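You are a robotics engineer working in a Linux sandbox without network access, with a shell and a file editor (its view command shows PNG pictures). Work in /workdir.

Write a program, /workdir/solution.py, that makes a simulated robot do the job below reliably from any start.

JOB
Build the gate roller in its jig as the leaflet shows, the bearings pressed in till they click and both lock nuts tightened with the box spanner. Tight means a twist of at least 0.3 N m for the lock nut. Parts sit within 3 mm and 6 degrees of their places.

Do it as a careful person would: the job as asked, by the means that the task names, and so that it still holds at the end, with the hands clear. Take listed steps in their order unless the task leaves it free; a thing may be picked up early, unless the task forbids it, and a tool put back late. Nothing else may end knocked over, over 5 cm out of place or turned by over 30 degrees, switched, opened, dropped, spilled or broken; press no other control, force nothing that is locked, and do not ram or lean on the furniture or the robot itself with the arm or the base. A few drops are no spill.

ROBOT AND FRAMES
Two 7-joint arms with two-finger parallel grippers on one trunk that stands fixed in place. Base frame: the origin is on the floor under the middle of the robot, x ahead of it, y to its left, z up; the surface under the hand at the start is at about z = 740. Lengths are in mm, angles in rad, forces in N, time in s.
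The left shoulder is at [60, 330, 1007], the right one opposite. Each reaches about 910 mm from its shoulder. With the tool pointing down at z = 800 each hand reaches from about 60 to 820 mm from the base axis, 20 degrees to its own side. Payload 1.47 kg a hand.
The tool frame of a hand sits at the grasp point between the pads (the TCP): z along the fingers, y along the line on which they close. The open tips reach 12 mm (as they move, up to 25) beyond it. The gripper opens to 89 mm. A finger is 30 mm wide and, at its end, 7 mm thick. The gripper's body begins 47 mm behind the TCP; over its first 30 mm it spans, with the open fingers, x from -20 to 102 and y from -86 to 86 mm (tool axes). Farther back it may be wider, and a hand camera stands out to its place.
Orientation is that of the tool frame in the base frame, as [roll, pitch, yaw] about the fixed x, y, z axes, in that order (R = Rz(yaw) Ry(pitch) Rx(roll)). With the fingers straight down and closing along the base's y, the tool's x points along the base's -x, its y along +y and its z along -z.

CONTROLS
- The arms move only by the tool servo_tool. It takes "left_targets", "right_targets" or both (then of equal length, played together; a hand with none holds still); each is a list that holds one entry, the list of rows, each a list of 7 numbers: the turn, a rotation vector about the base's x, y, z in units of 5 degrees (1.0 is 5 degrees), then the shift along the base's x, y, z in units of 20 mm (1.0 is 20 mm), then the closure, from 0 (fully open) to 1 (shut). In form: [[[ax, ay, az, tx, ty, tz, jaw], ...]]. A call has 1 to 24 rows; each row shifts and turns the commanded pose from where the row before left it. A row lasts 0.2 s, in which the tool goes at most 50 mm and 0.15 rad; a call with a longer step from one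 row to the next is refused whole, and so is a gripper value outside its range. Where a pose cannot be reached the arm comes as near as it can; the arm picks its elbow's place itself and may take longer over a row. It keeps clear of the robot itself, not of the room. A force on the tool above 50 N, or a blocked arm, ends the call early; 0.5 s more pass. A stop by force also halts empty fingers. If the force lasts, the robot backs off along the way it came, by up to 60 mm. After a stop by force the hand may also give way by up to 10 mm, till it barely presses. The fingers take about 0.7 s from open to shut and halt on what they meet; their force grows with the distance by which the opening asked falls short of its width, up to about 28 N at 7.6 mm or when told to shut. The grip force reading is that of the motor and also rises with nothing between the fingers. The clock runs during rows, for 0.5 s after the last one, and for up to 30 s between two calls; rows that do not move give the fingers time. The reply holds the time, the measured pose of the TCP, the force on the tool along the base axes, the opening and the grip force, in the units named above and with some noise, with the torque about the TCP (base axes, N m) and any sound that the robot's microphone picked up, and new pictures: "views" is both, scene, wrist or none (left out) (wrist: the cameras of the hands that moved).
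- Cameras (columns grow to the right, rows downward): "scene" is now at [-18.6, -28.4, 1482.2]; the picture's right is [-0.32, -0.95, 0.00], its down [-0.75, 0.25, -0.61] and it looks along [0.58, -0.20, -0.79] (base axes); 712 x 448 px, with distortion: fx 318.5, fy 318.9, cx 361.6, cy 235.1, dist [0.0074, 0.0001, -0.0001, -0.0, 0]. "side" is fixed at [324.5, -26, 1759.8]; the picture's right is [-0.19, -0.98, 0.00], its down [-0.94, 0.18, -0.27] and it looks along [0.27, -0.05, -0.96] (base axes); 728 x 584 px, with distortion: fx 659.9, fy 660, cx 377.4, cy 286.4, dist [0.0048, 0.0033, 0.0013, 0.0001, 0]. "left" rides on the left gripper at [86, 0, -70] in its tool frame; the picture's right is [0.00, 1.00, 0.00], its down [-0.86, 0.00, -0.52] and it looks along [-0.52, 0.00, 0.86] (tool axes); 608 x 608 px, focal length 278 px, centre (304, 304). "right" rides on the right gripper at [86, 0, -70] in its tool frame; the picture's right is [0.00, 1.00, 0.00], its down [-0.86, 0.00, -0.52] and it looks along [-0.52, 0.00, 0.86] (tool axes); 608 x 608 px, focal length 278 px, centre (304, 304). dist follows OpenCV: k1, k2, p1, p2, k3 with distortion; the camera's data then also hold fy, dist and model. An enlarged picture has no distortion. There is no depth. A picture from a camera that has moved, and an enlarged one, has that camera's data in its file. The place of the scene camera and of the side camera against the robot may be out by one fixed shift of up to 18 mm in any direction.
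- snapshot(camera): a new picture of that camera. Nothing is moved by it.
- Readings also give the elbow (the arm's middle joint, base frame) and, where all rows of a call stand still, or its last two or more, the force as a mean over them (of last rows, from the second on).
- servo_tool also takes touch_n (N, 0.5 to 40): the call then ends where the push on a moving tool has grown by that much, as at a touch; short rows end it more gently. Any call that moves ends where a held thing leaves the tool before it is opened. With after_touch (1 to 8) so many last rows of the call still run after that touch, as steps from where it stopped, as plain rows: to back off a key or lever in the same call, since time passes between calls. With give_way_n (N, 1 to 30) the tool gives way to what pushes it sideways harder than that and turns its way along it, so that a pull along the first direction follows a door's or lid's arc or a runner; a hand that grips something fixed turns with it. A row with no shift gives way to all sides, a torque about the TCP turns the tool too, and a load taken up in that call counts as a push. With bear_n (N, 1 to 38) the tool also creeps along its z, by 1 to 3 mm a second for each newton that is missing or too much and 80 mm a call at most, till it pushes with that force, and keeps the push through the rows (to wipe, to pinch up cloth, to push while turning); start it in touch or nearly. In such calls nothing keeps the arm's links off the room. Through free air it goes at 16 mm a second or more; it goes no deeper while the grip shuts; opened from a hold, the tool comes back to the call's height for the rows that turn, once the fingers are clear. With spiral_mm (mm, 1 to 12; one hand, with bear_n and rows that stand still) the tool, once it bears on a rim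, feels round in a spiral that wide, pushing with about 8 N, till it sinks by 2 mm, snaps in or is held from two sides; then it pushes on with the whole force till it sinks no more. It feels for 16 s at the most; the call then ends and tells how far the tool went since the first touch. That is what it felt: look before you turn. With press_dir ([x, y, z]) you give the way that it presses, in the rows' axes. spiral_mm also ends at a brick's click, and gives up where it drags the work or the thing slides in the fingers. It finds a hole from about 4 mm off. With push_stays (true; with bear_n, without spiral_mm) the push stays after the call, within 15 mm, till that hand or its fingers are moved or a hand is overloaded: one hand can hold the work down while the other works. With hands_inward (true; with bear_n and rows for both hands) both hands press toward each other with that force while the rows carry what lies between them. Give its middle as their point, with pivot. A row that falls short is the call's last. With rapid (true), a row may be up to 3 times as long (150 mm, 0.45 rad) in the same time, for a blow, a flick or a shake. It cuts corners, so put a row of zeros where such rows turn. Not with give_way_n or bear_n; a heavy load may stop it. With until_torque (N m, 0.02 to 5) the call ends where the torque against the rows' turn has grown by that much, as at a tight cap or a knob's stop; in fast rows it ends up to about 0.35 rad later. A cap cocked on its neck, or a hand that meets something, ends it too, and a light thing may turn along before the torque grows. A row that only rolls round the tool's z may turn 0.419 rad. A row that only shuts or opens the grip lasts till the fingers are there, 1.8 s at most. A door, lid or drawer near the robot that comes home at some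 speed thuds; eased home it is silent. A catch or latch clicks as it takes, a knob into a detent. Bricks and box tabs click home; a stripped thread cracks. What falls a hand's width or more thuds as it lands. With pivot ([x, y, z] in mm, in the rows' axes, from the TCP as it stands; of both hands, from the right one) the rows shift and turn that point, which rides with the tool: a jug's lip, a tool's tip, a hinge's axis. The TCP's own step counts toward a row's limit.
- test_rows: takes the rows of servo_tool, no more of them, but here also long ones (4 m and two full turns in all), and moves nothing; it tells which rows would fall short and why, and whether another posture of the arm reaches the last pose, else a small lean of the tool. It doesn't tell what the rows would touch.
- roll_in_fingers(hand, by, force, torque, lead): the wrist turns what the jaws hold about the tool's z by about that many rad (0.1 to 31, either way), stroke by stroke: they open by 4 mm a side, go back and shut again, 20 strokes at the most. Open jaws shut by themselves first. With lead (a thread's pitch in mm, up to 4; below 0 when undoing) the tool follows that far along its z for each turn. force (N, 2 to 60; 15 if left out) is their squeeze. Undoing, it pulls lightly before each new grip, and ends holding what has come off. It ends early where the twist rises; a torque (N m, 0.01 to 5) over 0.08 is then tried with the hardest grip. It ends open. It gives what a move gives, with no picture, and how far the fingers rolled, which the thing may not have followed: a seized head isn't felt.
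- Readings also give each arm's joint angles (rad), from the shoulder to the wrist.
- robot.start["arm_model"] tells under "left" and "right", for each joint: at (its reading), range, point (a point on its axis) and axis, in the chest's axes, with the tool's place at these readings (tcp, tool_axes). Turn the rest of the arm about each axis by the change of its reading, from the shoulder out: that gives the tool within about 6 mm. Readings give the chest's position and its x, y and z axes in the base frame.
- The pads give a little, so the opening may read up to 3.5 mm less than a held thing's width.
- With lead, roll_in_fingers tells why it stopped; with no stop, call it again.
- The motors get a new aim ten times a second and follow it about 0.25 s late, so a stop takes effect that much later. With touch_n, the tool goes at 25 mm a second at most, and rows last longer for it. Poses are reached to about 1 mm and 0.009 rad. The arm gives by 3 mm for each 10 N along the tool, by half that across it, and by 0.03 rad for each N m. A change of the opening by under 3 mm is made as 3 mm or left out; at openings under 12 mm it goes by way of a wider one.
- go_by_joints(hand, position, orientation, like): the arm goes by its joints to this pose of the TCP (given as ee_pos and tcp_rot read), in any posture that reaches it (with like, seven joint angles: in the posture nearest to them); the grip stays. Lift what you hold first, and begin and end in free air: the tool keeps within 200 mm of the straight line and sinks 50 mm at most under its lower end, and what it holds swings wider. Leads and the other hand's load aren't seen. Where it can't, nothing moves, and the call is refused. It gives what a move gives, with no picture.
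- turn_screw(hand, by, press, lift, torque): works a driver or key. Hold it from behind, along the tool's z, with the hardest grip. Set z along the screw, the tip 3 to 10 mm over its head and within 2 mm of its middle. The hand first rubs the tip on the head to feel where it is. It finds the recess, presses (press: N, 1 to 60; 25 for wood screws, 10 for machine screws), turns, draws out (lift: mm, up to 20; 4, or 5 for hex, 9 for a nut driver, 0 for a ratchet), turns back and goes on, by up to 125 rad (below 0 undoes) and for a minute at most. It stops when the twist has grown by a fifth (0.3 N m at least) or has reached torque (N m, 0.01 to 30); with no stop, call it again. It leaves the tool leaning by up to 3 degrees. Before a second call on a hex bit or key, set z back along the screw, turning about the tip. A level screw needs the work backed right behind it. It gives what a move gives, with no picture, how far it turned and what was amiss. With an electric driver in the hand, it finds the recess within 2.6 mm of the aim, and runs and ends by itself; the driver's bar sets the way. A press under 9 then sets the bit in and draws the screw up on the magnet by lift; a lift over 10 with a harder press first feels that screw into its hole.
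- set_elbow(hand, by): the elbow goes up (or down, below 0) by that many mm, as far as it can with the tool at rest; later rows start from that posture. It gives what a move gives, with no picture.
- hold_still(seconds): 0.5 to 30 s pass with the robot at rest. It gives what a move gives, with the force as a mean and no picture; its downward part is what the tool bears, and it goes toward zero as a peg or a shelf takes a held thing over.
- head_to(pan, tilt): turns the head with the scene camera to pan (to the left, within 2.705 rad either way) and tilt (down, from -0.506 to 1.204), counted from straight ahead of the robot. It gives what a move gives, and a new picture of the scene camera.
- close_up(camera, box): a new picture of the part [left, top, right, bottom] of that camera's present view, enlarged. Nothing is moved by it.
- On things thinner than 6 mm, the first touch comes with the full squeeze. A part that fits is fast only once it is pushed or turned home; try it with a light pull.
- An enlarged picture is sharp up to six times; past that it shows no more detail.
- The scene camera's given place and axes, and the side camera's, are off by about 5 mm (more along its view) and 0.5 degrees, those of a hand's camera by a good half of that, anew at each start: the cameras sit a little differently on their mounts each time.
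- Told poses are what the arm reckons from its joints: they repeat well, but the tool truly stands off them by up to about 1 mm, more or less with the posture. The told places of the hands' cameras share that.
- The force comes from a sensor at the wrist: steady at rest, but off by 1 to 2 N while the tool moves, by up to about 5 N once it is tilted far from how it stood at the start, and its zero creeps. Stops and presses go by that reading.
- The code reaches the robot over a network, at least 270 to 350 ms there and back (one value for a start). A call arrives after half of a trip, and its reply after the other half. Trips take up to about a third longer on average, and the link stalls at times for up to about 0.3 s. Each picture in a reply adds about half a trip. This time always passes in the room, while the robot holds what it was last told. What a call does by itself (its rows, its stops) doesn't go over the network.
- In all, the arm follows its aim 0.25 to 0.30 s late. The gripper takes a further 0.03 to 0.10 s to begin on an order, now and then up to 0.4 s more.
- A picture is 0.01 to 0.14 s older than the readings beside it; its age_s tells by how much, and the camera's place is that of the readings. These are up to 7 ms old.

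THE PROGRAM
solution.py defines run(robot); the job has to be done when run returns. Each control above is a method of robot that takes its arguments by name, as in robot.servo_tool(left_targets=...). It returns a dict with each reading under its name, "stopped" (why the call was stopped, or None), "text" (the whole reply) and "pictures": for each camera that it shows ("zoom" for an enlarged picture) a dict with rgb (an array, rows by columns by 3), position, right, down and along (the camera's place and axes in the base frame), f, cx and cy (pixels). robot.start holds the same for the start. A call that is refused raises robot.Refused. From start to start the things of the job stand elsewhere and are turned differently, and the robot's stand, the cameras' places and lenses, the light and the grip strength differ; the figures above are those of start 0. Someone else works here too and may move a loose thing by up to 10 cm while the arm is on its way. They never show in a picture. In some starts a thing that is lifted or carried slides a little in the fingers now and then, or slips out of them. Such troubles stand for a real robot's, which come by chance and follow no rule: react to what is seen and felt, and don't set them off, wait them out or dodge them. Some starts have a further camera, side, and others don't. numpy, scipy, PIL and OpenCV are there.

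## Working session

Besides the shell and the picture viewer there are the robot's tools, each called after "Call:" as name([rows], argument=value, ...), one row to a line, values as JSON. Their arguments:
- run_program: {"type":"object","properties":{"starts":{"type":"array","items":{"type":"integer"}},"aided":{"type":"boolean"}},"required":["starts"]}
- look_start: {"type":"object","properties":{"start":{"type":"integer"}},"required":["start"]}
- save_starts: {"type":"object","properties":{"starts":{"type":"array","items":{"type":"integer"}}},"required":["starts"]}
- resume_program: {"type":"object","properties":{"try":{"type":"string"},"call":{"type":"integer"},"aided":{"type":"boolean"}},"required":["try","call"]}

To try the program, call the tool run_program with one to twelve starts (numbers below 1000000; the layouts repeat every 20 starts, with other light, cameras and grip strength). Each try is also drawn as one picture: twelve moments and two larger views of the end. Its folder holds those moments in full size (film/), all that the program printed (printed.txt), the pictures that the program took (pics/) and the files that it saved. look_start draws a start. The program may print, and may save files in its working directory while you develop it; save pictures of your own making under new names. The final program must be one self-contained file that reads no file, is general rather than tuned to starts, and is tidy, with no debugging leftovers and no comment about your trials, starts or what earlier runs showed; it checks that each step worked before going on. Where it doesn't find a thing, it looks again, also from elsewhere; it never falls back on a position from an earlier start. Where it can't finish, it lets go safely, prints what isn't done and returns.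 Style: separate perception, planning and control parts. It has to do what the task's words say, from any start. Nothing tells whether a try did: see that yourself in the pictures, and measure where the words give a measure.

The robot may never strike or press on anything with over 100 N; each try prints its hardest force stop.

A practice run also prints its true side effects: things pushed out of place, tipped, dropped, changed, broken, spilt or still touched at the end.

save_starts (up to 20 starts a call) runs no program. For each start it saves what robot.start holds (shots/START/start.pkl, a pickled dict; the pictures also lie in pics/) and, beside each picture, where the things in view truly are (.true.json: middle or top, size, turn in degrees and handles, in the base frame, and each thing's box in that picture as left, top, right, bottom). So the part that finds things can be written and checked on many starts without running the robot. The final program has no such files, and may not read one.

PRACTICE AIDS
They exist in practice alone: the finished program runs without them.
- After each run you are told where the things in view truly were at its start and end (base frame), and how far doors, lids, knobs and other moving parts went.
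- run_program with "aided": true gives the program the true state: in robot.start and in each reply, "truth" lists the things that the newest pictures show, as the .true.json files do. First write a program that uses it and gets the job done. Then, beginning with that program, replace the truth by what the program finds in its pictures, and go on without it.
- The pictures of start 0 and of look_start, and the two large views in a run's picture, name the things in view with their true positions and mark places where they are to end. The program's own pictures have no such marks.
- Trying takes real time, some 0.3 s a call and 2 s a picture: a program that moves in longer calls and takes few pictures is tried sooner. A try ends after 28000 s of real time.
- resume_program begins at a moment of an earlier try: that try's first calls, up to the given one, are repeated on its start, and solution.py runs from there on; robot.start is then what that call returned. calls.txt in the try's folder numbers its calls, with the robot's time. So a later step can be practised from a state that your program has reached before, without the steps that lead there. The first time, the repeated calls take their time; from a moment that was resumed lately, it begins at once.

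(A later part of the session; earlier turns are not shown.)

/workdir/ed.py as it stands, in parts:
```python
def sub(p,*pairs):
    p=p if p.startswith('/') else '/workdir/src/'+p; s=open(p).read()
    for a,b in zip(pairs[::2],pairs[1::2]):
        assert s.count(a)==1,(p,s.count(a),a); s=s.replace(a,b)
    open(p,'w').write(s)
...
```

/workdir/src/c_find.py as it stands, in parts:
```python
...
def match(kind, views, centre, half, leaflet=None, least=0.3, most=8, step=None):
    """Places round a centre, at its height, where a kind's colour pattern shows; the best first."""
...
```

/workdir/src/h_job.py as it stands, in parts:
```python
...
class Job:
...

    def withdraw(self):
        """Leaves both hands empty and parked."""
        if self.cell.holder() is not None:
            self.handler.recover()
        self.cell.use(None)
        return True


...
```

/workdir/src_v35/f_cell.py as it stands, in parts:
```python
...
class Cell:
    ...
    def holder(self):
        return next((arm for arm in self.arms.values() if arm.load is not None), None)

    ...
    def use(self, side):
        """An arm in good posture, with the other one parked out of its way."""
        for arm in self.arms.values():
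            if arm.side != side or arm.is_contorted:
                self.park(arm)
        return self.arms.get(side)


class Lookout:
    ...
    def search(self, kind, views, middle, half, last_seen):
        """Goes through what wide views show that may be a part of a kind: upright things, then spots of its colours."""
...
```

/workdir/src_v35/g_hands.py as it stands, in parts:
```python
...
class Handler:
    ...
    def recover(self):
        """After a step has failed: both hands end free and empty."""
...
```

```bash
cd /workdir && python3 - <<'EOF'
from ed import *
sub('h_job.py','''    def withdraw(self):
        self.cell.use(None)
''','''    def withdraw(self):
        """Leaves both hands empty and parked."""
        if self.cell.holder() is not None:
            self.handler.recover()
        self.cell.use(None)
''')
EOF
cat > final.py <<'EOF'
"""Builds the final solution.py from src/, without the development lines."""
import glob,re,os,ast
HEADS={'a_parts.py':'The parts and fixtures','c_find.py':'Finding and measuring upright things','c_stray.py':'Finding and measuring things that lie any way up',
       'f_cell.py':'Both arms, and looking with them','g_hands.py':'Handling'}
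pieces=[]
for f in sorted(glob.glob('src/*.py')):
    lines=[l for l in open(f).read().split('\n') if not re.match(r'\s*(for t in .*: )?(say|save_state)\(',l)]
    text='\n'.join(lines).strip('\n')
    head=HEADS.get(os.path.basename(f))
    if head: text=f'# ----- {head}\n\n'+('\n' if re.match('def |class |@',text) else '')+text
    pieces.append(text)
out='\n\n\n'.join(pieces)+'\n'
assert not re.search(r'\b(say|save_state|open|pickle)\(',out)
ast.parse(out); open('solution.py','w').write(out); print(out.count('\n'),'lines')
EOF
python3 final.py
awk 'length>130{print FNR": "length": "$0}' solution.py; python3 - <<'EOF'
import ast,re,builtins
src=open('/workdir/solution.py').read(); t=ast.parse(src)
names=set()
for n in ast.walk(t):
    if isinstance(n,(ast.FunctionDef,ast.ClassDef)): names.add(n.name)
for n in t.body:
    if isinstance(n,ast.Assign):
        for x in ast.walk(n.targets[0]):
            if isinstance(x,ast.Name): names.add(x.id)
print('unused:',[n for n in names if len(re.findall(r'\b'+n+r'\b',src))<2 and not n.startswith('__')])
stores={n.id for n in ast.walk(t) if isinstance(n,ast.Name) and isinstance(n.ctx,ast.Store)}|names|{a.arg for a in ast.walk(t) if isinstance(a,ast.arg)}|set(dir(builtins))
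print('undefined:',{n.id for n in ast.walk(t) if isinstance(n,ast.Name) and n.id not in stores})
for f in ast.walk(t):
    if isinstance(f,ast.FunctionDef):
        st={n.id for n in ast.walk(f) if isinstance(n,ast.Name) and isinstance(n.ctx,ast.Store)}|{a.arg for a in f.args.args}
        ld={n.id for n in ast.walk(f) if isinstance(n,ast.Name) and isinstance(n.ctx,ast.Load)}
        if st-ld-{'_','self'}: print(f.name,st-ld-{'_','self'})
EOF
```

```text
2198 lines
192: 138:             edges.append(Edges(radius * outward + z * UP, np.cross(UP, outward), normals(above, outward), normals(below, outward), group))
387: 139:                Edges.lathe([(0, 42), (7, 42), (9, 40), (9, -40), (7, -42), (0, -42)], 2.0, "handle").posed(Pose(R=turn([0, np.pi / 2, 0])))
566: 132:         gaps = [meet_level(cameras[a], rays_a, BENCH_Z) - meet_level(cameras[b], rays_b, BENCH_Z) for a, rays_a, b, rays_b in pairs]
773: 131:     fit = best_fit(fit_edges(views, kind.edges, turned(guess, yaw), (1.5, 1.5, 0.4, 0, 0, 0.015), starts=30) for yaw in (0, np.pi))
842: 132:         fit = fit_edges(views, thing.kind.edges, thing.pose, np.multiply(doubt, [1, 1, 1, 1, 1, thing.kind.period > 0]), starts=120)
850: 133:     fit = best_fit((fit_edges([view], SPANNER.edges, spanner.pose * Pose(R=turn([roll, 0, 0])), (0.3, 0.3, 0.3, 0.015, 0.012, 0.005),
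872: 134:         rotations += [(2.39996 * i, np.arccos(1 - (2 * i + 1) / count), spin) for spin in np.arange(0, kind.whole_turn or step, step)]
886: 141:         spread = cv2.GaussianBlur(cv2.dilate(strength.astype(np.float32), cv2.getStructuringElement(cv2.MORPH_ELLIPSE, (7, 7))), (0, 0), 1.5)
905: 137:         points, tangents = (np.vstack([edges.points[shown], body]) - kind.middle) @ rotation.T, edges.tangents[shown] @ rotation.T @ flat
971: 144:     return any(thing.distance(column).min() < 8 for thing in things if thing.kind not in BOARDS and set(thing.kind.colours) & set(kind.colours))
1004: 133:         return max([BENCH_Z] + [thing.pose.p[2] for thing in self.things() if thing.distance([*point[:2], thing.pose.p[2] - 1]) < 0])
1011: 140:             if least >= 0 and thing not in without and flat_distance(thing.pose.p, np.clip(thing.pose.p, low, high)) < thing.kind.size + 30:
1146: 134:     for back, higher, lean in sorted(itertools.product((-90, -50, -10, 30, 70, 120), (0, 25, 50, 80), np.arange(6) * 0.15), key=cost):
1167: 131:     fitting = (pose for pose in sorted(poses, key=cost) if stretch(side, pose) <= MOST_STRETCH and scene.clearance(pose(hand)) > 9)
1291: 134:             grips += [Grip(side, handle, middle * Pose((slide, 0, depth)), lean, cost + 0.01 * (slide ** 2 - depth) + 4 * (1 - share))
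1404: 149:         return min(scene.clearance(points + SHOVE * way, without=[thing], bench=False), 25) - 0.2 * flat_distance(middle + SHOVE * way, BENCH_MIDDLE)
1411: 134:             if (reaches(side, start.raised(APPROACH), end.raised(APPROACH)) and gripper_fits(scene, [start, start.raised(15)], 0, 1.0)
1676: 131:         return max(filter(None, (measure(kind, views, near, self.leaflet) for kind in kinds)), key=lambda t: t.score, default=None)
1684: 133:         if thing is None or any(other.kind is thing.kind and other.pose.is_near(thing.pose, 7, np.pi) for other in self.scene.built):
1710: 132:         spots = [spot for spot in find_spots(kind, views, self.scene.fixtures, middle, half) if not accounts_for(known, kind, spot)]
1731: 135:         for guess in sorted((thing for thing in self.scene.loose if thing.kind.marks is kind.marks), key=lambda t: t.kind is not kind):
1796: 153:         marks, margin = ([[45, 0, 0], [-45, 0, 0], [0, 0, -SPANNER.height]], 14) if held.kind is SPANNER else ([0, 0, 0], min(held.kind.radius, 75) + 10)
2102: 134:         grip = grip_for_seat(self.scene, spanner, seat, [side for side in self.sides_for(spanner) if turns_freely(side)], square=True)
unused: []
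undefined: {'least_squares', 'Rotation', 'setback', 'functools', 'itertools', 'np', 'cv2'}
```

```bash
cd /workdir && ls && ls src && cat final.py && cat ed.py && awk 'length>130 {print FILENAME": "FNR": "$0}' src/*.py
```

```text
__pycache__
build.sh
dev
ed.py
final.py
last.sh
mont.py
pics
runs
shots
solution.py
src
src_v17
src_v18
src_v22
src_v28
src_v31
src_v35
start0
truth.py
v
a_geometry.py
a_parts.py
b_view.py
c_find.py
c_stray.py
d_plan.py
e_control.py
f_cell.py
g_hands.py
h_job.py
"""Builds the final solution.py from src/, without the development lines."""
import glob,re,os,ast
HEADS={'a_parts.py':'The parts and fixtures','c_find.py':'Finding and measuring upright things','c_stray.py':'Finding and measuring things that lie any way up',
       'f_cell.py':'Both arms, and looking with them','g_hands.py':'Handling'}
pieces=[]
for f in sorted(glob.glob('src/*.py')):
    lines=[l for l in open(f).read().split('\n') if not re.match(r'\s*(for t in .*: )?(say|save_state)\(',l)]
    text='\n'.join(lines).strip('\n')
    head=HEADS.get(os.path.basename(f))
    if head: text=f'# ----- {head}\n\n'+('\n' if re.match('def |class |@',text) else '')+text
    pieces.append(text)
out='\n\n\n'.join(pieces)+'\n'
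assert not re.search(r'\b(say|save_state|open|pickle)\(',out)
ast.parse(out); open('solution.py','w').write(out); print(out.count('\n'),'lines')
def sub(p,*pairs):
    p=p if p.startswith('/') else '/workdir/src/'+p; s=open(p).read()
    for a,b in zip(pairs[::2],pairs[1::2]):
        assert s.count(a)==1,(p,s.count(a),a); s=s.replace(a,b)
    open(p,'w').write(s)
def cut(p,a,b,new):
    p=p if p.startswith('/') else '/workdir/src/'+p; s=open(p).read(); assert s.count(a)==1,(s.count(a),a); i=s.index(a); j=s.index(b,i+1) if b else len(s)
    open(p,'w').write(s[:i]+new+s[j:])
src/a_geometry.py: 192:             edges.append(Edges(radius * outward + z * UP, np.cross(UP, outward), normals(above, outward), normals(below, outward), group))
src/a_parts.py: 167:                Edges.lathe([(0, 42), (7, 42), (9, 40), (9, -40), (7, -42), (0, -42)], 2.0, "handle").posed(Pose(R=turn([0, np.pi / 2, 0])))
src/b_view.py: 165:         gaps = [meet_level(cameras[a], rays_a, BENCH_Z) - meet_level(cameras[b], rays_b, BENCH_Z) for a, rays_a, b, rays_b in pairs]
src/c_find.py: 115:     fit = best_fit(fit_edges(views, kind.edges, turned(guess, yaw), (1.5, 1.5, 0.4, 0, 0, 0.015), starts=30) for yaw in (0, np.pi))
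src/c_find.py: 184:         fit = fit_edges(views, thing.kind.edges, thing.pose, np.multiply(doubt, [1, 1, 1, 1, 1, thing.kind.period > 0]), starts=120)
src/c_find.py: 192:     fit = best_fit((fit_edges([view], SPANNER.edges, spanner.pose * Pose(R=turn([roll, 0, 0])), (0.3, 0.3, 0.3, 0.015, 0.012, 0.005),
src/c_stray.py: 11:         rotations += [(2.39996 * i, np.arccos(1 - (2 * i + 1) / count), spin) for spin in np.arange(0, kind.whole_turn or step, step)]
src/c_stray.py: 25:         spread = cv2.GaussianBlur(cv2.dilate(strength.astype(np.float32), cv2.getStructuringElement(cv2.MORPH_ELLIPSE, (7, 7))), (0, 0), 1.5)
src/c_stray.py: 44:         points, tangents = (np.vstack([edges.points[shown], body]) - kind.middle) @ rotation.T, edges.tangents[shown] @ rotation.T @ flat
src/c_stray.py: 111:     return any(thing.distance(column).min() < 8 for thing in things if thing.kind not in BOARDS and set(thing.kind.colours) & set(kind.colours))
src/d_plan.py: 33:         return max([BENCH_Z] + [thing.pose.p[2] for thing in self.things() if thing.distance([*point[:2], thing.pose.p[2] - 1]) < 0])
src/d_plan.py: 40:             if least >= 0 and thing not in without and flat_distance(thing.pose.p, np.clip(thing.pose.p, low, high)) < thing.kind.size + 30:
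src/d_plan.py: 175:     for back, higher, lean in sorted(itertools.product((-90, -50, -10, 30, 70, 120), (0, 25, 50, 80), np.arange(6) * 0.15), key=cost):
src/d_plan.py: 196:     fitting = (pose for pose in sorted(poses, key=cost) if stretch(side, pose) <= MOST_STRETCH and scene.clearance(pose(hand)) > 9)
src/d_plan.py: 320:             grips += [Grip(side, handle, middle * Pose((slide, 0, depth)), lean, cost + 0.01 * (slide ** 2 - depth) + 4 * (1 - share))
src/d_plan.py: 433:         return min(scene.clearance(points + SHOVE * way, without=[thing], bench=False), 25) - 0.2 * flat_distance(middle + SHOVE * way, BENCH_MIDDLE)
src/d_plan.py: 440:             if (reaches(side, start.raised(APPROACH), end.raised(APPROACH)) and gripper_fits(scene, [start, start.raised(15)], 0, 1.0)
src/f_cell.py: 105:         return max(filter(None, (measure(kind, views, near, self.leaflet) for kind in kinds)), key=lambda t: t.score, default=None)
src/f_cell.py: 113:         if thing is None or any(other.kind is thing.kind and other.pose.is_near(thing.pose, 7, np.pi) for other in self.scene.built):
src/f_cell.py: 141:         spots = [spot for spot in find_spots(kind, views, self.scene.fixtures, middle, half) if not accounts_for(known, kind, spot)]
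src/f_cell.py: 163:         for guess in sorted((thing for thing in self.scene.loose if thing.kind.marks is kind.marks), key=lambda t: t.kind is not kind):
src/g_hands.py: 56:         marks, margin = ([[45, 0, 0], [-45, 0, 0], [0, 0, -SPANNER.height]], 14) if held.kind is SPANNER else ([0, 0, 0], min(held.kind.radius, 75) + 10)
src/h_job.py: 213:         grip = grip_for_seat(self.scene, spanner, seat, [side for side in self.sides_for(spanner) if turns_freely(side)], square=True)
```

```bash
cd /workdir && sed -n 1,520p solution.py
```

```text
"""Builds the gate roller in its jig, as the leaflet shows.

The file has five parts: measures, perception (hand cameras only), planning
(reach, clearance, choice of grip), control (the arms) and the job itself.
Lengths are in mm, angles in rad, forces in N.
"""
import functools
import itertools

import cv2
import numpy as np
from scipy.optimize import least_squares
from scipy.spatial.transform import Rotation

# =============================================================================
# Measures
# =============================================================================

UP = np.array([0.0, 0.0, 1.0])


def turn(vector):
    """Rotation matrix of a rotation vector."""
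    return Rotation.from_rotvec(vector).as_matrix()


def turn_between(start, end):
    """Rotation vector, in base axes, that takes one rotation matrix to another."""
    return Rotation.from_matrix(end @ start.T).as_rotvec()


def wrap(angle, period=2 * np.pi):
    return (angle + period / 2) % period - period / 2


def flat_distance(a, b):
    return float(np.hypot(a[0] - b[0], a[1] - b[1]))


class Pose:
    """A frame: its origin p and its axes, the columns of R."""

    def __init__(self, p=(0, 0, 0), R=None):
        self.p = np.array(p, float)
        self.R = np.eye(3) if R is None else np.array(R, float)

    @staticmethod
    def level(p, yaw=0.0):
        return Pose(p, turn(UP * yaw))

    def __mul__(self, other):
        return Pose(self.p + self.R @ other.p, self.R @ other.R)

    def __call__(self, points):
        return np.asarray(points, float) @ self.R.T + self.p

    def inverse(self):
        return Pose(-self.R.T @ self.p, self.R.T)

    def shifted(self, shift):
        return Pose(self.p + shift, self.R)

    def raised(self, height):
        return self.shifted(UP * height)

    def is_near(self, other, distance, angle):
        return np.linalg.norm(self.p - other.p) <= distance and np.linalg.norm(turn_between(self.R, other.R)) <= angle

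    @property
    def yaw(self):
        return float(np.arctan2(self.R[1, 0], self.R[0, 0]))

    @property
    def tilt(self):
        """Angle of the z axis to the vertical, up or down."""
        return float(np.arccos(min(1.0, abs(self.R[2, 2]))))


def tool_axes(yaw, lean=0.0):
    """Fingers down, the camera's side toward yaw, the tips leaning toward the camera's side."""
    return turn([0, 0, yaw]) @ turn([0, -lean, 0]) @ turn([np.pi, 0, 0])


BENCH_Z = 740.0
SIGNS = {"left": 1, "right": -1}
SHOULDERS = {side: np.array([60.0, sign * 330.0, 1007.0]) for side, sign in SIGNS.items()}
FULL_OPENING = 88.8
FINGER_HALF_WIDTH = 15.0
HAND_CAMERA = Pose([86.2, 0.0, -70.5], turn([0, -0.5433, 0]) @ turn([0, 0, np.pi / 2]))
HAND_FOCAL, HAND_SIZE = 278.4, 608
SIGHT_AHEAD = 0.28
CAMERA_AND_WRIST = np.array([[[38, -22, -95], [104, 22, -47]], [[-55, -55, -300], [55, 55, -150]]], float)


def tip_reach(opening):
    """How far the finger tips stand out beyond the TCP at this opening."""
    return float(np.interp(opening, [0, 13, 22, 30, 40, 56, 71, 89], [24.3, 24.9, 24.9, 24.5, 23.8, 21.7, 18.3, 12.3]))


def gripper_boxes(opening):
    """The fingers, their links and the gripper's body as (low, high) corners in the tool frame."""
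    inner, tip = opening / 2, tip_reach(opening)
    boxes = [([-38, -60, -150], [38, 60, -52])]
    for side in (-1, 1):
        for half, thick, start, end in ((15, 7, 0, 46), (9, 14, 8, 46), (15, 18, 37, 52), (15, 32, 47, 62), (15, 46, 57, 80)):
            ys = sorted((side * inner, side * (inner + thick)))
            boxes.append(([-half, ys[0], tip - end], [half, ys[1], tip - start]))
    return np.array(boxes, float)


def behind_gripper(tool, eye, opening, points):
    """Which of some points the gripper hides from an eye."""
    to_tool = tool.inverse()
    spans = (to_tool(points) - to_tool(eye))[:, None, None] + 1e-9
    shares = (gripper_boxes(opening) - to_tool(eye)) / spans
    enter, leave = shares.min(axis=2).max(axis=2), shares.max(axis=2).min(axis=2)
    return np.any((enter < leave) & (enter < 1.0) & (leave > 0.0), axis=1)


class Edges:
    """Points on a part's edges, in its own frame, each with a tangent and a group name.

    An edge shows where just one of its two faces looks toward the camera. With
    one face given it is a plain edge of that face, with two a piece of outline.
    """

    def __init__(self, points, tangents, face=UP, other_face=0.0, group=""):
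        self.points = np.array(points, float)
        self.tangents, self.face, self.other_face = (np.broadcast_to(each, self.points.shape)
                                                     for each in (tangents, face, other_face))
        self.groups = np.broadcast_to(group, len(self.points))

    def _columns(self):
        return self.points, self.tangents, self.face, self.other_face, self.groups

    def __add__(self, other):
        return Edges(*(np.concatenate(pair) for pair in zip(self._columns(), other._columns())))

    def where(self, chosen):
        return Edges(*(column[chosen] for column in self._columns()))

    def only(self, *groups):
        return self.where(np.isin(self.groups, groups))

    def without_slopes(self):
        """Less the edges of sloping faces, which hold only for a view from above."""
        return self.where(~self.face[:, :2].any(axis=1) | self.other_face.any(axis=1))

    def posed(self, pose):
        return Edges(pose(self.points), *(each @ pose.R.T for each in self._columns()[1:4]), self.groups)

    def shown_to(self, eye):
        sight = (eye - self.points) / np.linalg.norm(eye - self.points, axis=1, keepdims=True)
        facing, other_facing = np.einsum("ij,ij->i", self.face, sight), np.einsum("ij,ij->i", self.other_face, sight)
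        return np.where(other_facing == 0, facing > 0.15, facing * other_facing < 0)

    @staticmethod
    def circle(radius, centre=(0, 0, 0), count=48, slope=0.0, group=""):
        """A level circle; slope tilts the face beside it outward (above 0) or inward."""
        angles = (np.arange(count) + 0.5) * 2 * np.pi / count
        outward = np.column_stack([np.cos(angles), np.sin(angles), np.zeros(count)])
        return Edges(centre + radius * outward, np.cross(UP, outward), UP + slope * outward, group=group)

    @staticmethod
    def polygon(corners, z=0.0, spacing=3.0, outline_of=None, group=""):
        """A level polygon, counter-clockwise; outline_of is the normal of the face whose outline it is."""
        corners = np.column_stack([corners, np.full(len(corners), z)])
        points, tangents = [], []
        for start, end in zip(corners, np.roll(corners, -1, axis=0)):
            length = np.linalg.norm(end - start)
            count = max(2, int(length / spacing))
            points.append(start + np.outer((np.arange(count) + 0.5) / count, end - start))
            tangents.append(np.tile((end - start) / length, (count, 1)))
        points, tangents = np.vstack(points), np.vstack(tangents)
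        if outline_of is None:
            return Edges(points, tangents, group=group)
        return Edges(points, tangents, outline_of, np.cross(tangents, UP), group)

    @staticmethod
    def lathe(profile, spacing, group=""):
        """The outline of a shape that is round about z; the profile holds radius and z from the top down."""
        def spokes(count, first=0.0):
            angles = (np.arange(count) + first) * 2 * np.pi / count
            return np.column_stack([np.cos(angles), np.sin(angles), np.zeros(count)])

        def normals(step, outward):
            return step[0] * UP - step[1] * outward

        steps, edges = np.diff(profile, axis=0), []
        for (radius, z), above, below in zip(profile[1:], steps, steps[1:]):
            outward = spokes(int(10 * radius / spacing))
            edges.append(Edges(radius * outward + z * UP, np.cross(UP, outward), normals(above, outward), normals(below, outward), group))
        for start, step in zip(profile, steps):
            count = int(abs(step[1]) / spacing)
            edges += [Edges(radius * spokes(40) + z * UP, step[0] * spokes(40) + step[1] * UP,
                            normals(step, spokes(40, -0.5)), normals(step, spokes(40, 0.5)), group)
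                      for radius, z in (start + step * (i + 0.5) / count for i in range(count))]
        return joined(edges)

    @staticmethod
    def walls(corners, top, bottom, spacing):
        """The edges of the side faces of an upright prism."""
        edges = []
        for start, end in zip(corners, np.roll(corners, -1, axis=0)):
            frame = Pose.level([*start, 0], np.arctan2(*(end - start)[::-1])) * Pose(R=turn([np.pi / 2, 0, 0]))
            edges.append(Edges.polygon(rectangle(0, np.linalg.norm(end - start), bottom, top), 0, spacing).posed(frame))
        return joined(edges)


def joined(edges):
    first, *others = edges
    return sum(others, first)


def rectangle(x0, x1, y0, y1):
    return np.array([[x0, y0], [x1, y0], [x1, y1], [x0, y1]], float)


# ----- The parts and fixtures


def box_points(low, high, spacing):
    """Points on the faces of a box."""
    axes = [np.linspace(a, b, int(np.ceil((b - a) / spacing)) + 1) for a, b in zip(low, high)]
    points = np.stack(np.meshgrid(*axes), axis=-1).reshape(-1, 3)
    return points[np.any((points == low) | (points == high), axis=1)]


class Solid:
    """An upright box or cylinder in a thing's frame, reaching down from its top."""

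    def __init__(self, centre, half, top, depth, radius=0.0):
        self.centre = np.array([*centre, top - depth / 2], float)
        self.half, self.radius = np.array([*half, depth / 2], float), radius

    @staticmethod
    def post(centre, radius, top, depth):
        return Solid(centre, (0, 0), top, depth, radius)

    def surface(self):
        half = self.half + [self.radius, self.radius, 0]
        points = box_points(-half, half, 7.0)
        if self.radius:
            points[:, :2] /= np.maximum(1, np.linalg.norm(points[:, :2], axis=1, keepdims=True) / self.radius)
        return self.centre + points

    def distance(self, points):
        beyond = np.abs(points - self.centre) - self.half
        flat = (np.linalg.norm(np.maximum(beyond[..., :2], 0), axis=-1)
                + np.minimum(beyond[..., :2].max(axis=-1), 0) - self.radius)
        return (np.hypot(np.maximum(flat, 0), np.maximum(beyond[..., 2], 0))
                + np.minimum(np.maximum(flat, beyond[..., 2]), 0))


def turned_over(height):
    return Pose(-UP * height, turn([0, np.pi, 0]))


class Kind:
    """A kind of thing. Its frame sits in the middle of its top face, z up.

    height: of that face over the thing's foot; period: the turn after which it looks the same;
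    colours: the cues that find it, its top's first; marks, blanks: patches (x, y, half x, half y,
    inner radius, outer radius) where the top's cue is present and absent; edges: those of its top;
    sides, underside: its other edges, the latter as they lie once the thing is turned over.
    """

    def __init__(self, name, height, period, colours, marks, blanks, edges, solids, sides=None, underside=None):
        self.name, self.height, self.period, self.colours = name, height, period, colours.split()
        self.marks, self.blanks, self.edges, self.solids = marks, blanks, edges, solids
        self.radius = max(np.linalg.norm(np.abs(s.centre[:2]) + s.half[:2]) + s.radius for s in solids)
        self.size = max(self.radius, height)
        self.turned_over, self.is_reversible = turned_over(height), underside is None
        if sides is not None:
            self.all_edges = edges.without_slopes() + sides + (underside or edges).without_slopes().posed(self.turned_over)
            self.middle = (self.all_edges.points.min(axis=0) + self.all_edges.points.max(axis=0)) / 2
            self.whole_turn = 2 * np.pi if period == np.pi else period
            self.extent = np.linalg.norm(self.all_edges.points - self.middle, axis=1).max()


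class Thing:
    """A kind of thing at a pose; score tells how sure the cameras are of it."""

    def __init__(self, kind, pose, score=1.0):
        self.kind, self.pose, self.score = kind, pose, score

    @property
    def is_upright(self):
        return self.pose.R[2, 2] > np.cos(0.5)

    def distance(self, points):
        local = self.pose.inverse()(points)
        return np.min([solid.distance(local) for solid in self.kind.solids], axis=0)


def band(inner, outer, x=0.0, y=0.0):
    return x, y, 0, 0, inner, outer


def slab(half_x, half_y, x=0.0, y=0.0, inner=-1.0, outer=0.1):
    return x, y, half_x, half_y, inner, outer


def ring_edges(outer, bore, chamfer):
    """The top of a ring whose rim and bore are both chamfered."""
    return (Edges.circle(outer - chamfer, count=72) + Edges.circle(outer, (0, 0, -chamfer), 36, slope=1.5)
            + Edges.circle(bore + chamfer) + Edges.circle(bore, (0, 0, -chamfer), 24, slope=-1.5))


def ring_sides(outer, height, chamfer, groove=0.0):
    """The outline of a ring, which may have a V-groove of some depth round its middle."""
    lip, spacing = groove - height / 2, min(outer / 11, 1.5)
    half = Edges.lathe([(0, 0), (outer - chamfer, 0), (outer, -chamfer), (outer, lip)], spacing)
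    if groove:
        half += Edges.lathe([(outer, lip), (outer - groove, -height / 2)], 0.7) + Edges.circle(outer, (0, 0, lip), 90, slope=50)
    return half + half.posed(turned_over(height))


def board(name, half, screws, period, solids, edges=()):
    """A wooden board that four screws hold to the bench."""
    places = rectangle(-screws[0], screws[0], -screws[1], screws[1])
    outline = Edges.polygon(rectangle(-half[0], half[0], -half[1], half[1]), -0.4, 10, group="outline")
    return Kind(name, 12.0, period, "steel", [band(-1, 3.5, *place) for place in places],
                [band(5.5, 8, *place) for place in places],
                joined([outline, *(Edges.circle(3.75, (*place, 0.2), 20, group="screws") for place in places), *edges]),
                [Solid((0, 0), half, 0, 12), *solids])


def plate_outline():
    """The plates' outline against what lies behind them."""
    corners = rectangle(-74.9, 74.9, -28.9, 28.9)
    return Edges.polygon(corners, -0.4, 4, UP, "outline") + Edges.polygon(corners, -4.6, 4, -UP, "outline")


def stud_edges(places, height, flat, radius, group):
    return joined([Edges.circle(flat, (*place, height), 32, group=group)
                   + Edges.circle(radius, (*place, height - 1.7), 32, slope=1.5, group=group) for place in places])


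def stud_sides(places, height, radius):
    return joined([Edges.lathe([(radius, height), (radius, 0)], 2.0).posed(Pose((*place, 0))) for place in places])


def socket_arc(radius, z):
    """The parts of a circle on the spanner's socket that show past the ends of its handle."""
    circle = Edges.circle(radius, (0, 0, z), 140, slope=50, group="socket")
    return circle.where(np.abs(circle.points[:, 0]) > 0.65 * radius)


AXLES = np.array([[-45.0, 14.0], [45.0, 14.0]])
PINS = np.array([[0.0, 10.0], [0.0, -16.0]])
AXLE_HEIGHT, PIN_HEIGHT, PEG_HEIGHT = 44.0, 22.0, 12.0
JIG_FLOOR = 14.0
THREAD_PITCH = 1.5
NUT_CORNERS = 9.8 * np.array([[np.cos(a), np.sin(a)] for a in np.arange(6) * np.pi / 3])
PLATE_SIDES = Edges.walls(rectangle(-75, 75, -29, 29), 0, -5, 12.0)

SPACER = Kind("brass spacer", 9.0, 0.0, "brass", [band(6.5, 10)], [band(-1, 3.5), band(14, 17)],
              ring_edges(11, 5.35, 0.8), [Solid.post((0, 0), 11, 0, 9)], ring_sides(11, 9, 0.8))
BEARING = Kind("ball bearing", 9.0, 0.0, "red steel", [band(8.5, 12)], [band(-1, 6), band(14.5, 17)],
               ring_edges(15, 5.25, 0.7) + Edges.circle(12.4, count=72) + Edges.circle(8.0, count=60),
               [Solid.post((0, 0), 15, 0, 9)], ring_sides(15, 9, 0.7))
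WHEEL = Kind("grooved wheel", 18.0, 0.0, "steel", [band(17.5, 26)], [band(-1, 8), band(32, 37)],
             ring_edges(28, 15.2, 1.0), [Solid.post((0, 0), 28, 0, 18)], ring_sides(28, 18, 1.0, 6.0), ring_edges(28, 12, 1.0))
NUT = Kind("lock nut", 9.7, np.pi / 3, "blue steel", [band(5.3, 7.4)], [band(-1, 2.5), band(10.5, 13)],
           Edges.circle(7.2, group="collar") + Edges.circle(5.3, group="collar")
           + Edges.circle(7.7, (0, 0, -1.7), slope=3.4, group="collar")
           + Edges.polygon(NUT_CORNERS, -1.7, 1.0, group="flats"), [Solid.post((0, 0), 9.8, 0, 9.7)],
          Edges.walls(NUT_CORNERS, -1.7, -9.7, 1.0), Edges.polygon(NUT_CORNERS, 0, 0.6) + Edges.circle(5.0))
BLOCK = Kind("stem block", 27.2, np.pi, "steel", [slab(10, 6), slab(2, 23, 8.5), slab(2, 23, -8.5)],
             [slab(12, 25, inner=4, outer=9)],
             joined([Edges.polygon(rectangle(-11.1, 11.1, -25, 24.1), 0, 2, group="outline"),
                     *(Edges.circle(5.2, (0, y, 0), group="holes")
                       + Edges.circle(4.2, (0, y, -1), slope=-1.5, group="holes") for y in (-13, 13))]),
             [Solid((0, 0), (12, 25), 0, 27.2), Solid((0, -40), (6, 15.5), -7.6, 12)],
             Edges.walls(rectangle(-12, 12, -25, 25), 0, -27.2, 3.0)
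             + Edges.lathe([(0, 55.5), (5.7, 55.5), (5.7, 25)], 2.0).posed(Pose((0, 0, -13.6), turn([np.pi / 2, 0, 0]))))
COVER = Kind("cover plate", 5.0, np.pi, "green", [slab(70, 25)], [slab(75, 29, inner=5, outer=14)],
             joined([plate_outline(), *(Edges.circle(5.5, (*place, 0), group="holes") for place in AXLES)]),
             [Solid((0, 0), (75, 29), 0, 5)], PLATE_SIDES)
PLATE = Kind("axle plate", 11.0, np.pi, "green", COVER.marks, COVER.blanks,
             plate_outline() + stud_edges(AXLES, AXLE_HEIGHT, 4, 5, "axles") + stud_edges(PINS, PIN_HEIGHT, 2.5, 4, "pins"),
             [Solid((0, 0), (75, 29), 0, 11), *(Solid.post(place, 5, AXLE_HEIGHT, 44) for place in AXLES),
              *(Solid.post(place, 4, PIN_HEIGHT, 22) for place in PINS)],
             joined([stud_sides(AXLES, AXLE_HEIGHT, 5), stud_sides(PINS, PIN_HEIGHT, 4)]), stud_edges(AXLES, 0, 8, 9, "heads"))
SPANNER = Kind("box spanner", 103.0, np.pi, "red", [slab(39, 7)], [slab(42, 9, inner=5, outer=11)],
               Edges.lathe([(0, 42), (7, 42), (9, 40), (9, -40), (7, -42), (0, -42)], 2.0, "handle").posed(Pose(R=turn([0, np.pi / 2, 0])))
               + socket_arc(12, -103) + socket_arc(12, -79),
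               [Solid((0, 0), (42, 9), 9, 18), Solid.post((0, 0), 6, 0, 103), Solid.post((0, 0), 13, -70, 33)],
               Edges.lathe([(5.5, -9), (5.5, -73), (12, -79), (12, -103), (0, -103)], 2.0), Edges.circle(12, count=24))
SPANNER_STAND = board("spanner stand", (25, 27), (17, 20), np.pi, [Solid.post((0, 0), 7.3, PEG_HEIGHT, PEG_HEIGHT)])
JIG = board("jig", (111.5, 49.5), (104, 42), np.pi, [Solid((0, 0), (90, 39), JIG_FLOOR + 4, 18)],
            [Edges.circle(10.3, (*place, JIG_FLOOR), group="holes") for place in AXLES])
RACK = board("plate rack", (84.5, 81.5), (77, 74), np.pi, [Solid((x, 0), (5, 72), 12, 12) for x in (-26.5, 26.5)],
             [Edges.polygon(rectangle(x - 5, x + 5, -68, 68), 12, 5) for x in (-26.5, 26.5)])
NUT_STAND = board("nut stand", (55, 22), (47, 14), np.pi,
                  [Solid.post((x, 0), radius, top, top) for x in (-25, 25) for radius, top in ((7, 8), (3.5, 11))])
LEAFLET = Kind("leaflet", 1.0, 2 * np.pi, "paper", [slab(210, 12, y=13)],
               [slab(210, 5, y=-7), slab(14, 12, 234, 8), slab(14, 12, -234, 8)], None,
               [Solid((0, 100 + 0.3 * z), (213, 100 - 0.3 * z), z + 10, z + 10) for z in range(0, 270, 15)])


# =============================================================================
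# Perception
# =============================================================================


def ramp(values, low, high):
    return np.clip((values - low) / (high - low), 0, 1)


class Optics:
    """What is learnt about a hand camera: how it sits on its mount, and how it shows the bench's wood."""

    def __init__(self, mount=Pose(), wood=(115.0, 100.0, 75.0)):
        self.mount, self.wood = mount, np.array(wood, np.float32)


class View:
    """A picture of a hand camera, with the poses of camera and tool."""

    def __init__(self, picture, optics, opening):
        left, _, right = np.linalg.svd(np.array([picture["right"], picture["down"], picture["along"]]).T)
        self.told = Pose(picture["position"], left @ right)
        self.tool = self.told * HAND_CAMERA.inverse()
        self.optics, self.opening = optics, opening
        self.rgb = np.ascontiguousarray(picture["rgb"], dtype=np.uint8)
        self.focal = float(picture["f"])
        self.centre = np.array([picture["cx"], picture["cy"]], float) - 0.5

    @property
    def camera(self):
        return self.told * self.optics.mount

    def project(self, points):
        local = self.camera.inverse()(points)
        return local[..., :2] / np.maximum(local[..., 2:], 1.0) * self.focal + self.centre

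    def rays(self, pixels):
        """Directions of pixels in the camera's own axes."""
        flat = (np.asarray(pixels, float) - self.centre) / self.focal
        return np.concatenate([flat, np.ones_like(flat[..., :1])], axis=-1)

    def on_level(self, pixels, z):
        return meet_level(self.camera, self.rays(pixels), z)

    def foot(self, z):
        """The middle of what the view shows well at this level."""
        return (self.on_level(self.centre, z) + [*self.camera.p[:2], z]) / 2

    def shows(self, points, margin=2):
        pixels = self.project(points)
        size = np.array(self.rgb.shape[1::-1])
        return np.all((pixels >= margin) & (pixels < size - margin), axis=-1)

    def scale(self, point):
        """Pixels for each mm at a point."""
        return self.focal / max(1.0, self.camera.inverse()(point)[2])

    def tones(self):
        """Smoothed logarithm of the picture, in which an edge is as strong in dim light as in bright."""
        return np.log(cv2.GaussianBlur(self.rgb.astype(np.float32), (0, 0), 0.8) + 15)

    def cues(self):
        """How well each pixel fits each material, from 0 to 1, judged against the bench's colour."""
        smooth = cv2.GaussianBlur(self.rgb.astype(np.float32), (0, 0), 0.6 if self.focal < 400 else 1.3)
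        red, green, blue = np.moveaxis(np.log((smooth + 4) / (self.optics.wood + 4)), 2, 0)
        warm, cold = red - green, blue - green
        cues = {"red": ramp(warm, 0.18, 0.36),
                "green": ramp(-warm, 0.16, 0.26) * ramp(-warm - cold, 0.06, 0.18),
                "blue": ramp(cold, 0.32, 0.46)}
        cues["steel"] = ramp(cold - warm, 0.12, 0.24) * (1 - cues["green"]) * (1 - ramp(cold, 0.42, 0.55))
        cues["brass"] = np.maximum(ramp(-cold, 0.1, 0.22) * (1 - cues["red"]) * (1 - cues["green"]),
                                   ramp(smooth[..., 0], 235, 250) * ramp(smooth[..., 0] - smooth[..., 2], 8, 30))
        cues["paper"] = ramp(cold - warm, 0.08, 0.14) * ramp(green, 0.1, 0.25) * (1 - cues["green"])
        return cues

    def cue_of(self, kind):
        return np.max([self.cues[colour] for colour in kind.colours], axis=0)

    def free_of_gripper(self):
        mask = np.ones(self.rgb.shape[:2], np.uint8)
        for low, high in gripper_boxes(self.opening):
            corners = self.tool(list(itertools.product(*zip(low - 1, high + 1))))
            cv2.fillConvexPoly(mask, cv2.convexHull(np.clip(self.project(corners), -3e4, 3e4).astype(np.int32)), 0)
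        return mask

    def free_of(self, leaflet):
        """Where the picture shows neither the gripper nor the leaflet, whose drawings look like the parts."""
        mask = self.free_of_gripper.copy()
        if leaflet is not None:
            sheet = leaflet.pose([[x, 0.6 * z, z] for x in np.linspace(-218, 218, 9) for z in range(0, 280, 15)])
            sheet = sheet[self.camera.inverse()(sheet)[:, 2] > 15]
            if len(sheet) > 2:
                cv2.fillConvexPoly(mask, cv2.convexHull(np.clip(self.project(sheet), -3e4, 3e4).astype(np.int32)), 0)
        return mask


def meet_level(camera, rays, z):
    directions = rays @ camera.R.T
    return camera.p + directions * ((z - camera.p[2]) / directions[..., 2:])


class Grid:
    """Square cells on the x-y plane of a frame: columns run along x, rows along y."""

    def __init__(self, frame, half, step):
        self.frame, self.step = frame, step
        self.middle = np.round(np.broadcast_to(half, 2) / step).astype(int)
        self.size = tuple((2 * self.middle + 1).tolist())

    def point(self, cells):
        flat = (np.asarray(cells, float) - self.middle) * self.step
        return self.frame(np.concatenate([flat, np.zeros_like(flat[..., :1])], axis=-1))

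    def redraw(self, view, image):
        """An image that goes with a view, as it would look from straight over the grid."""
```

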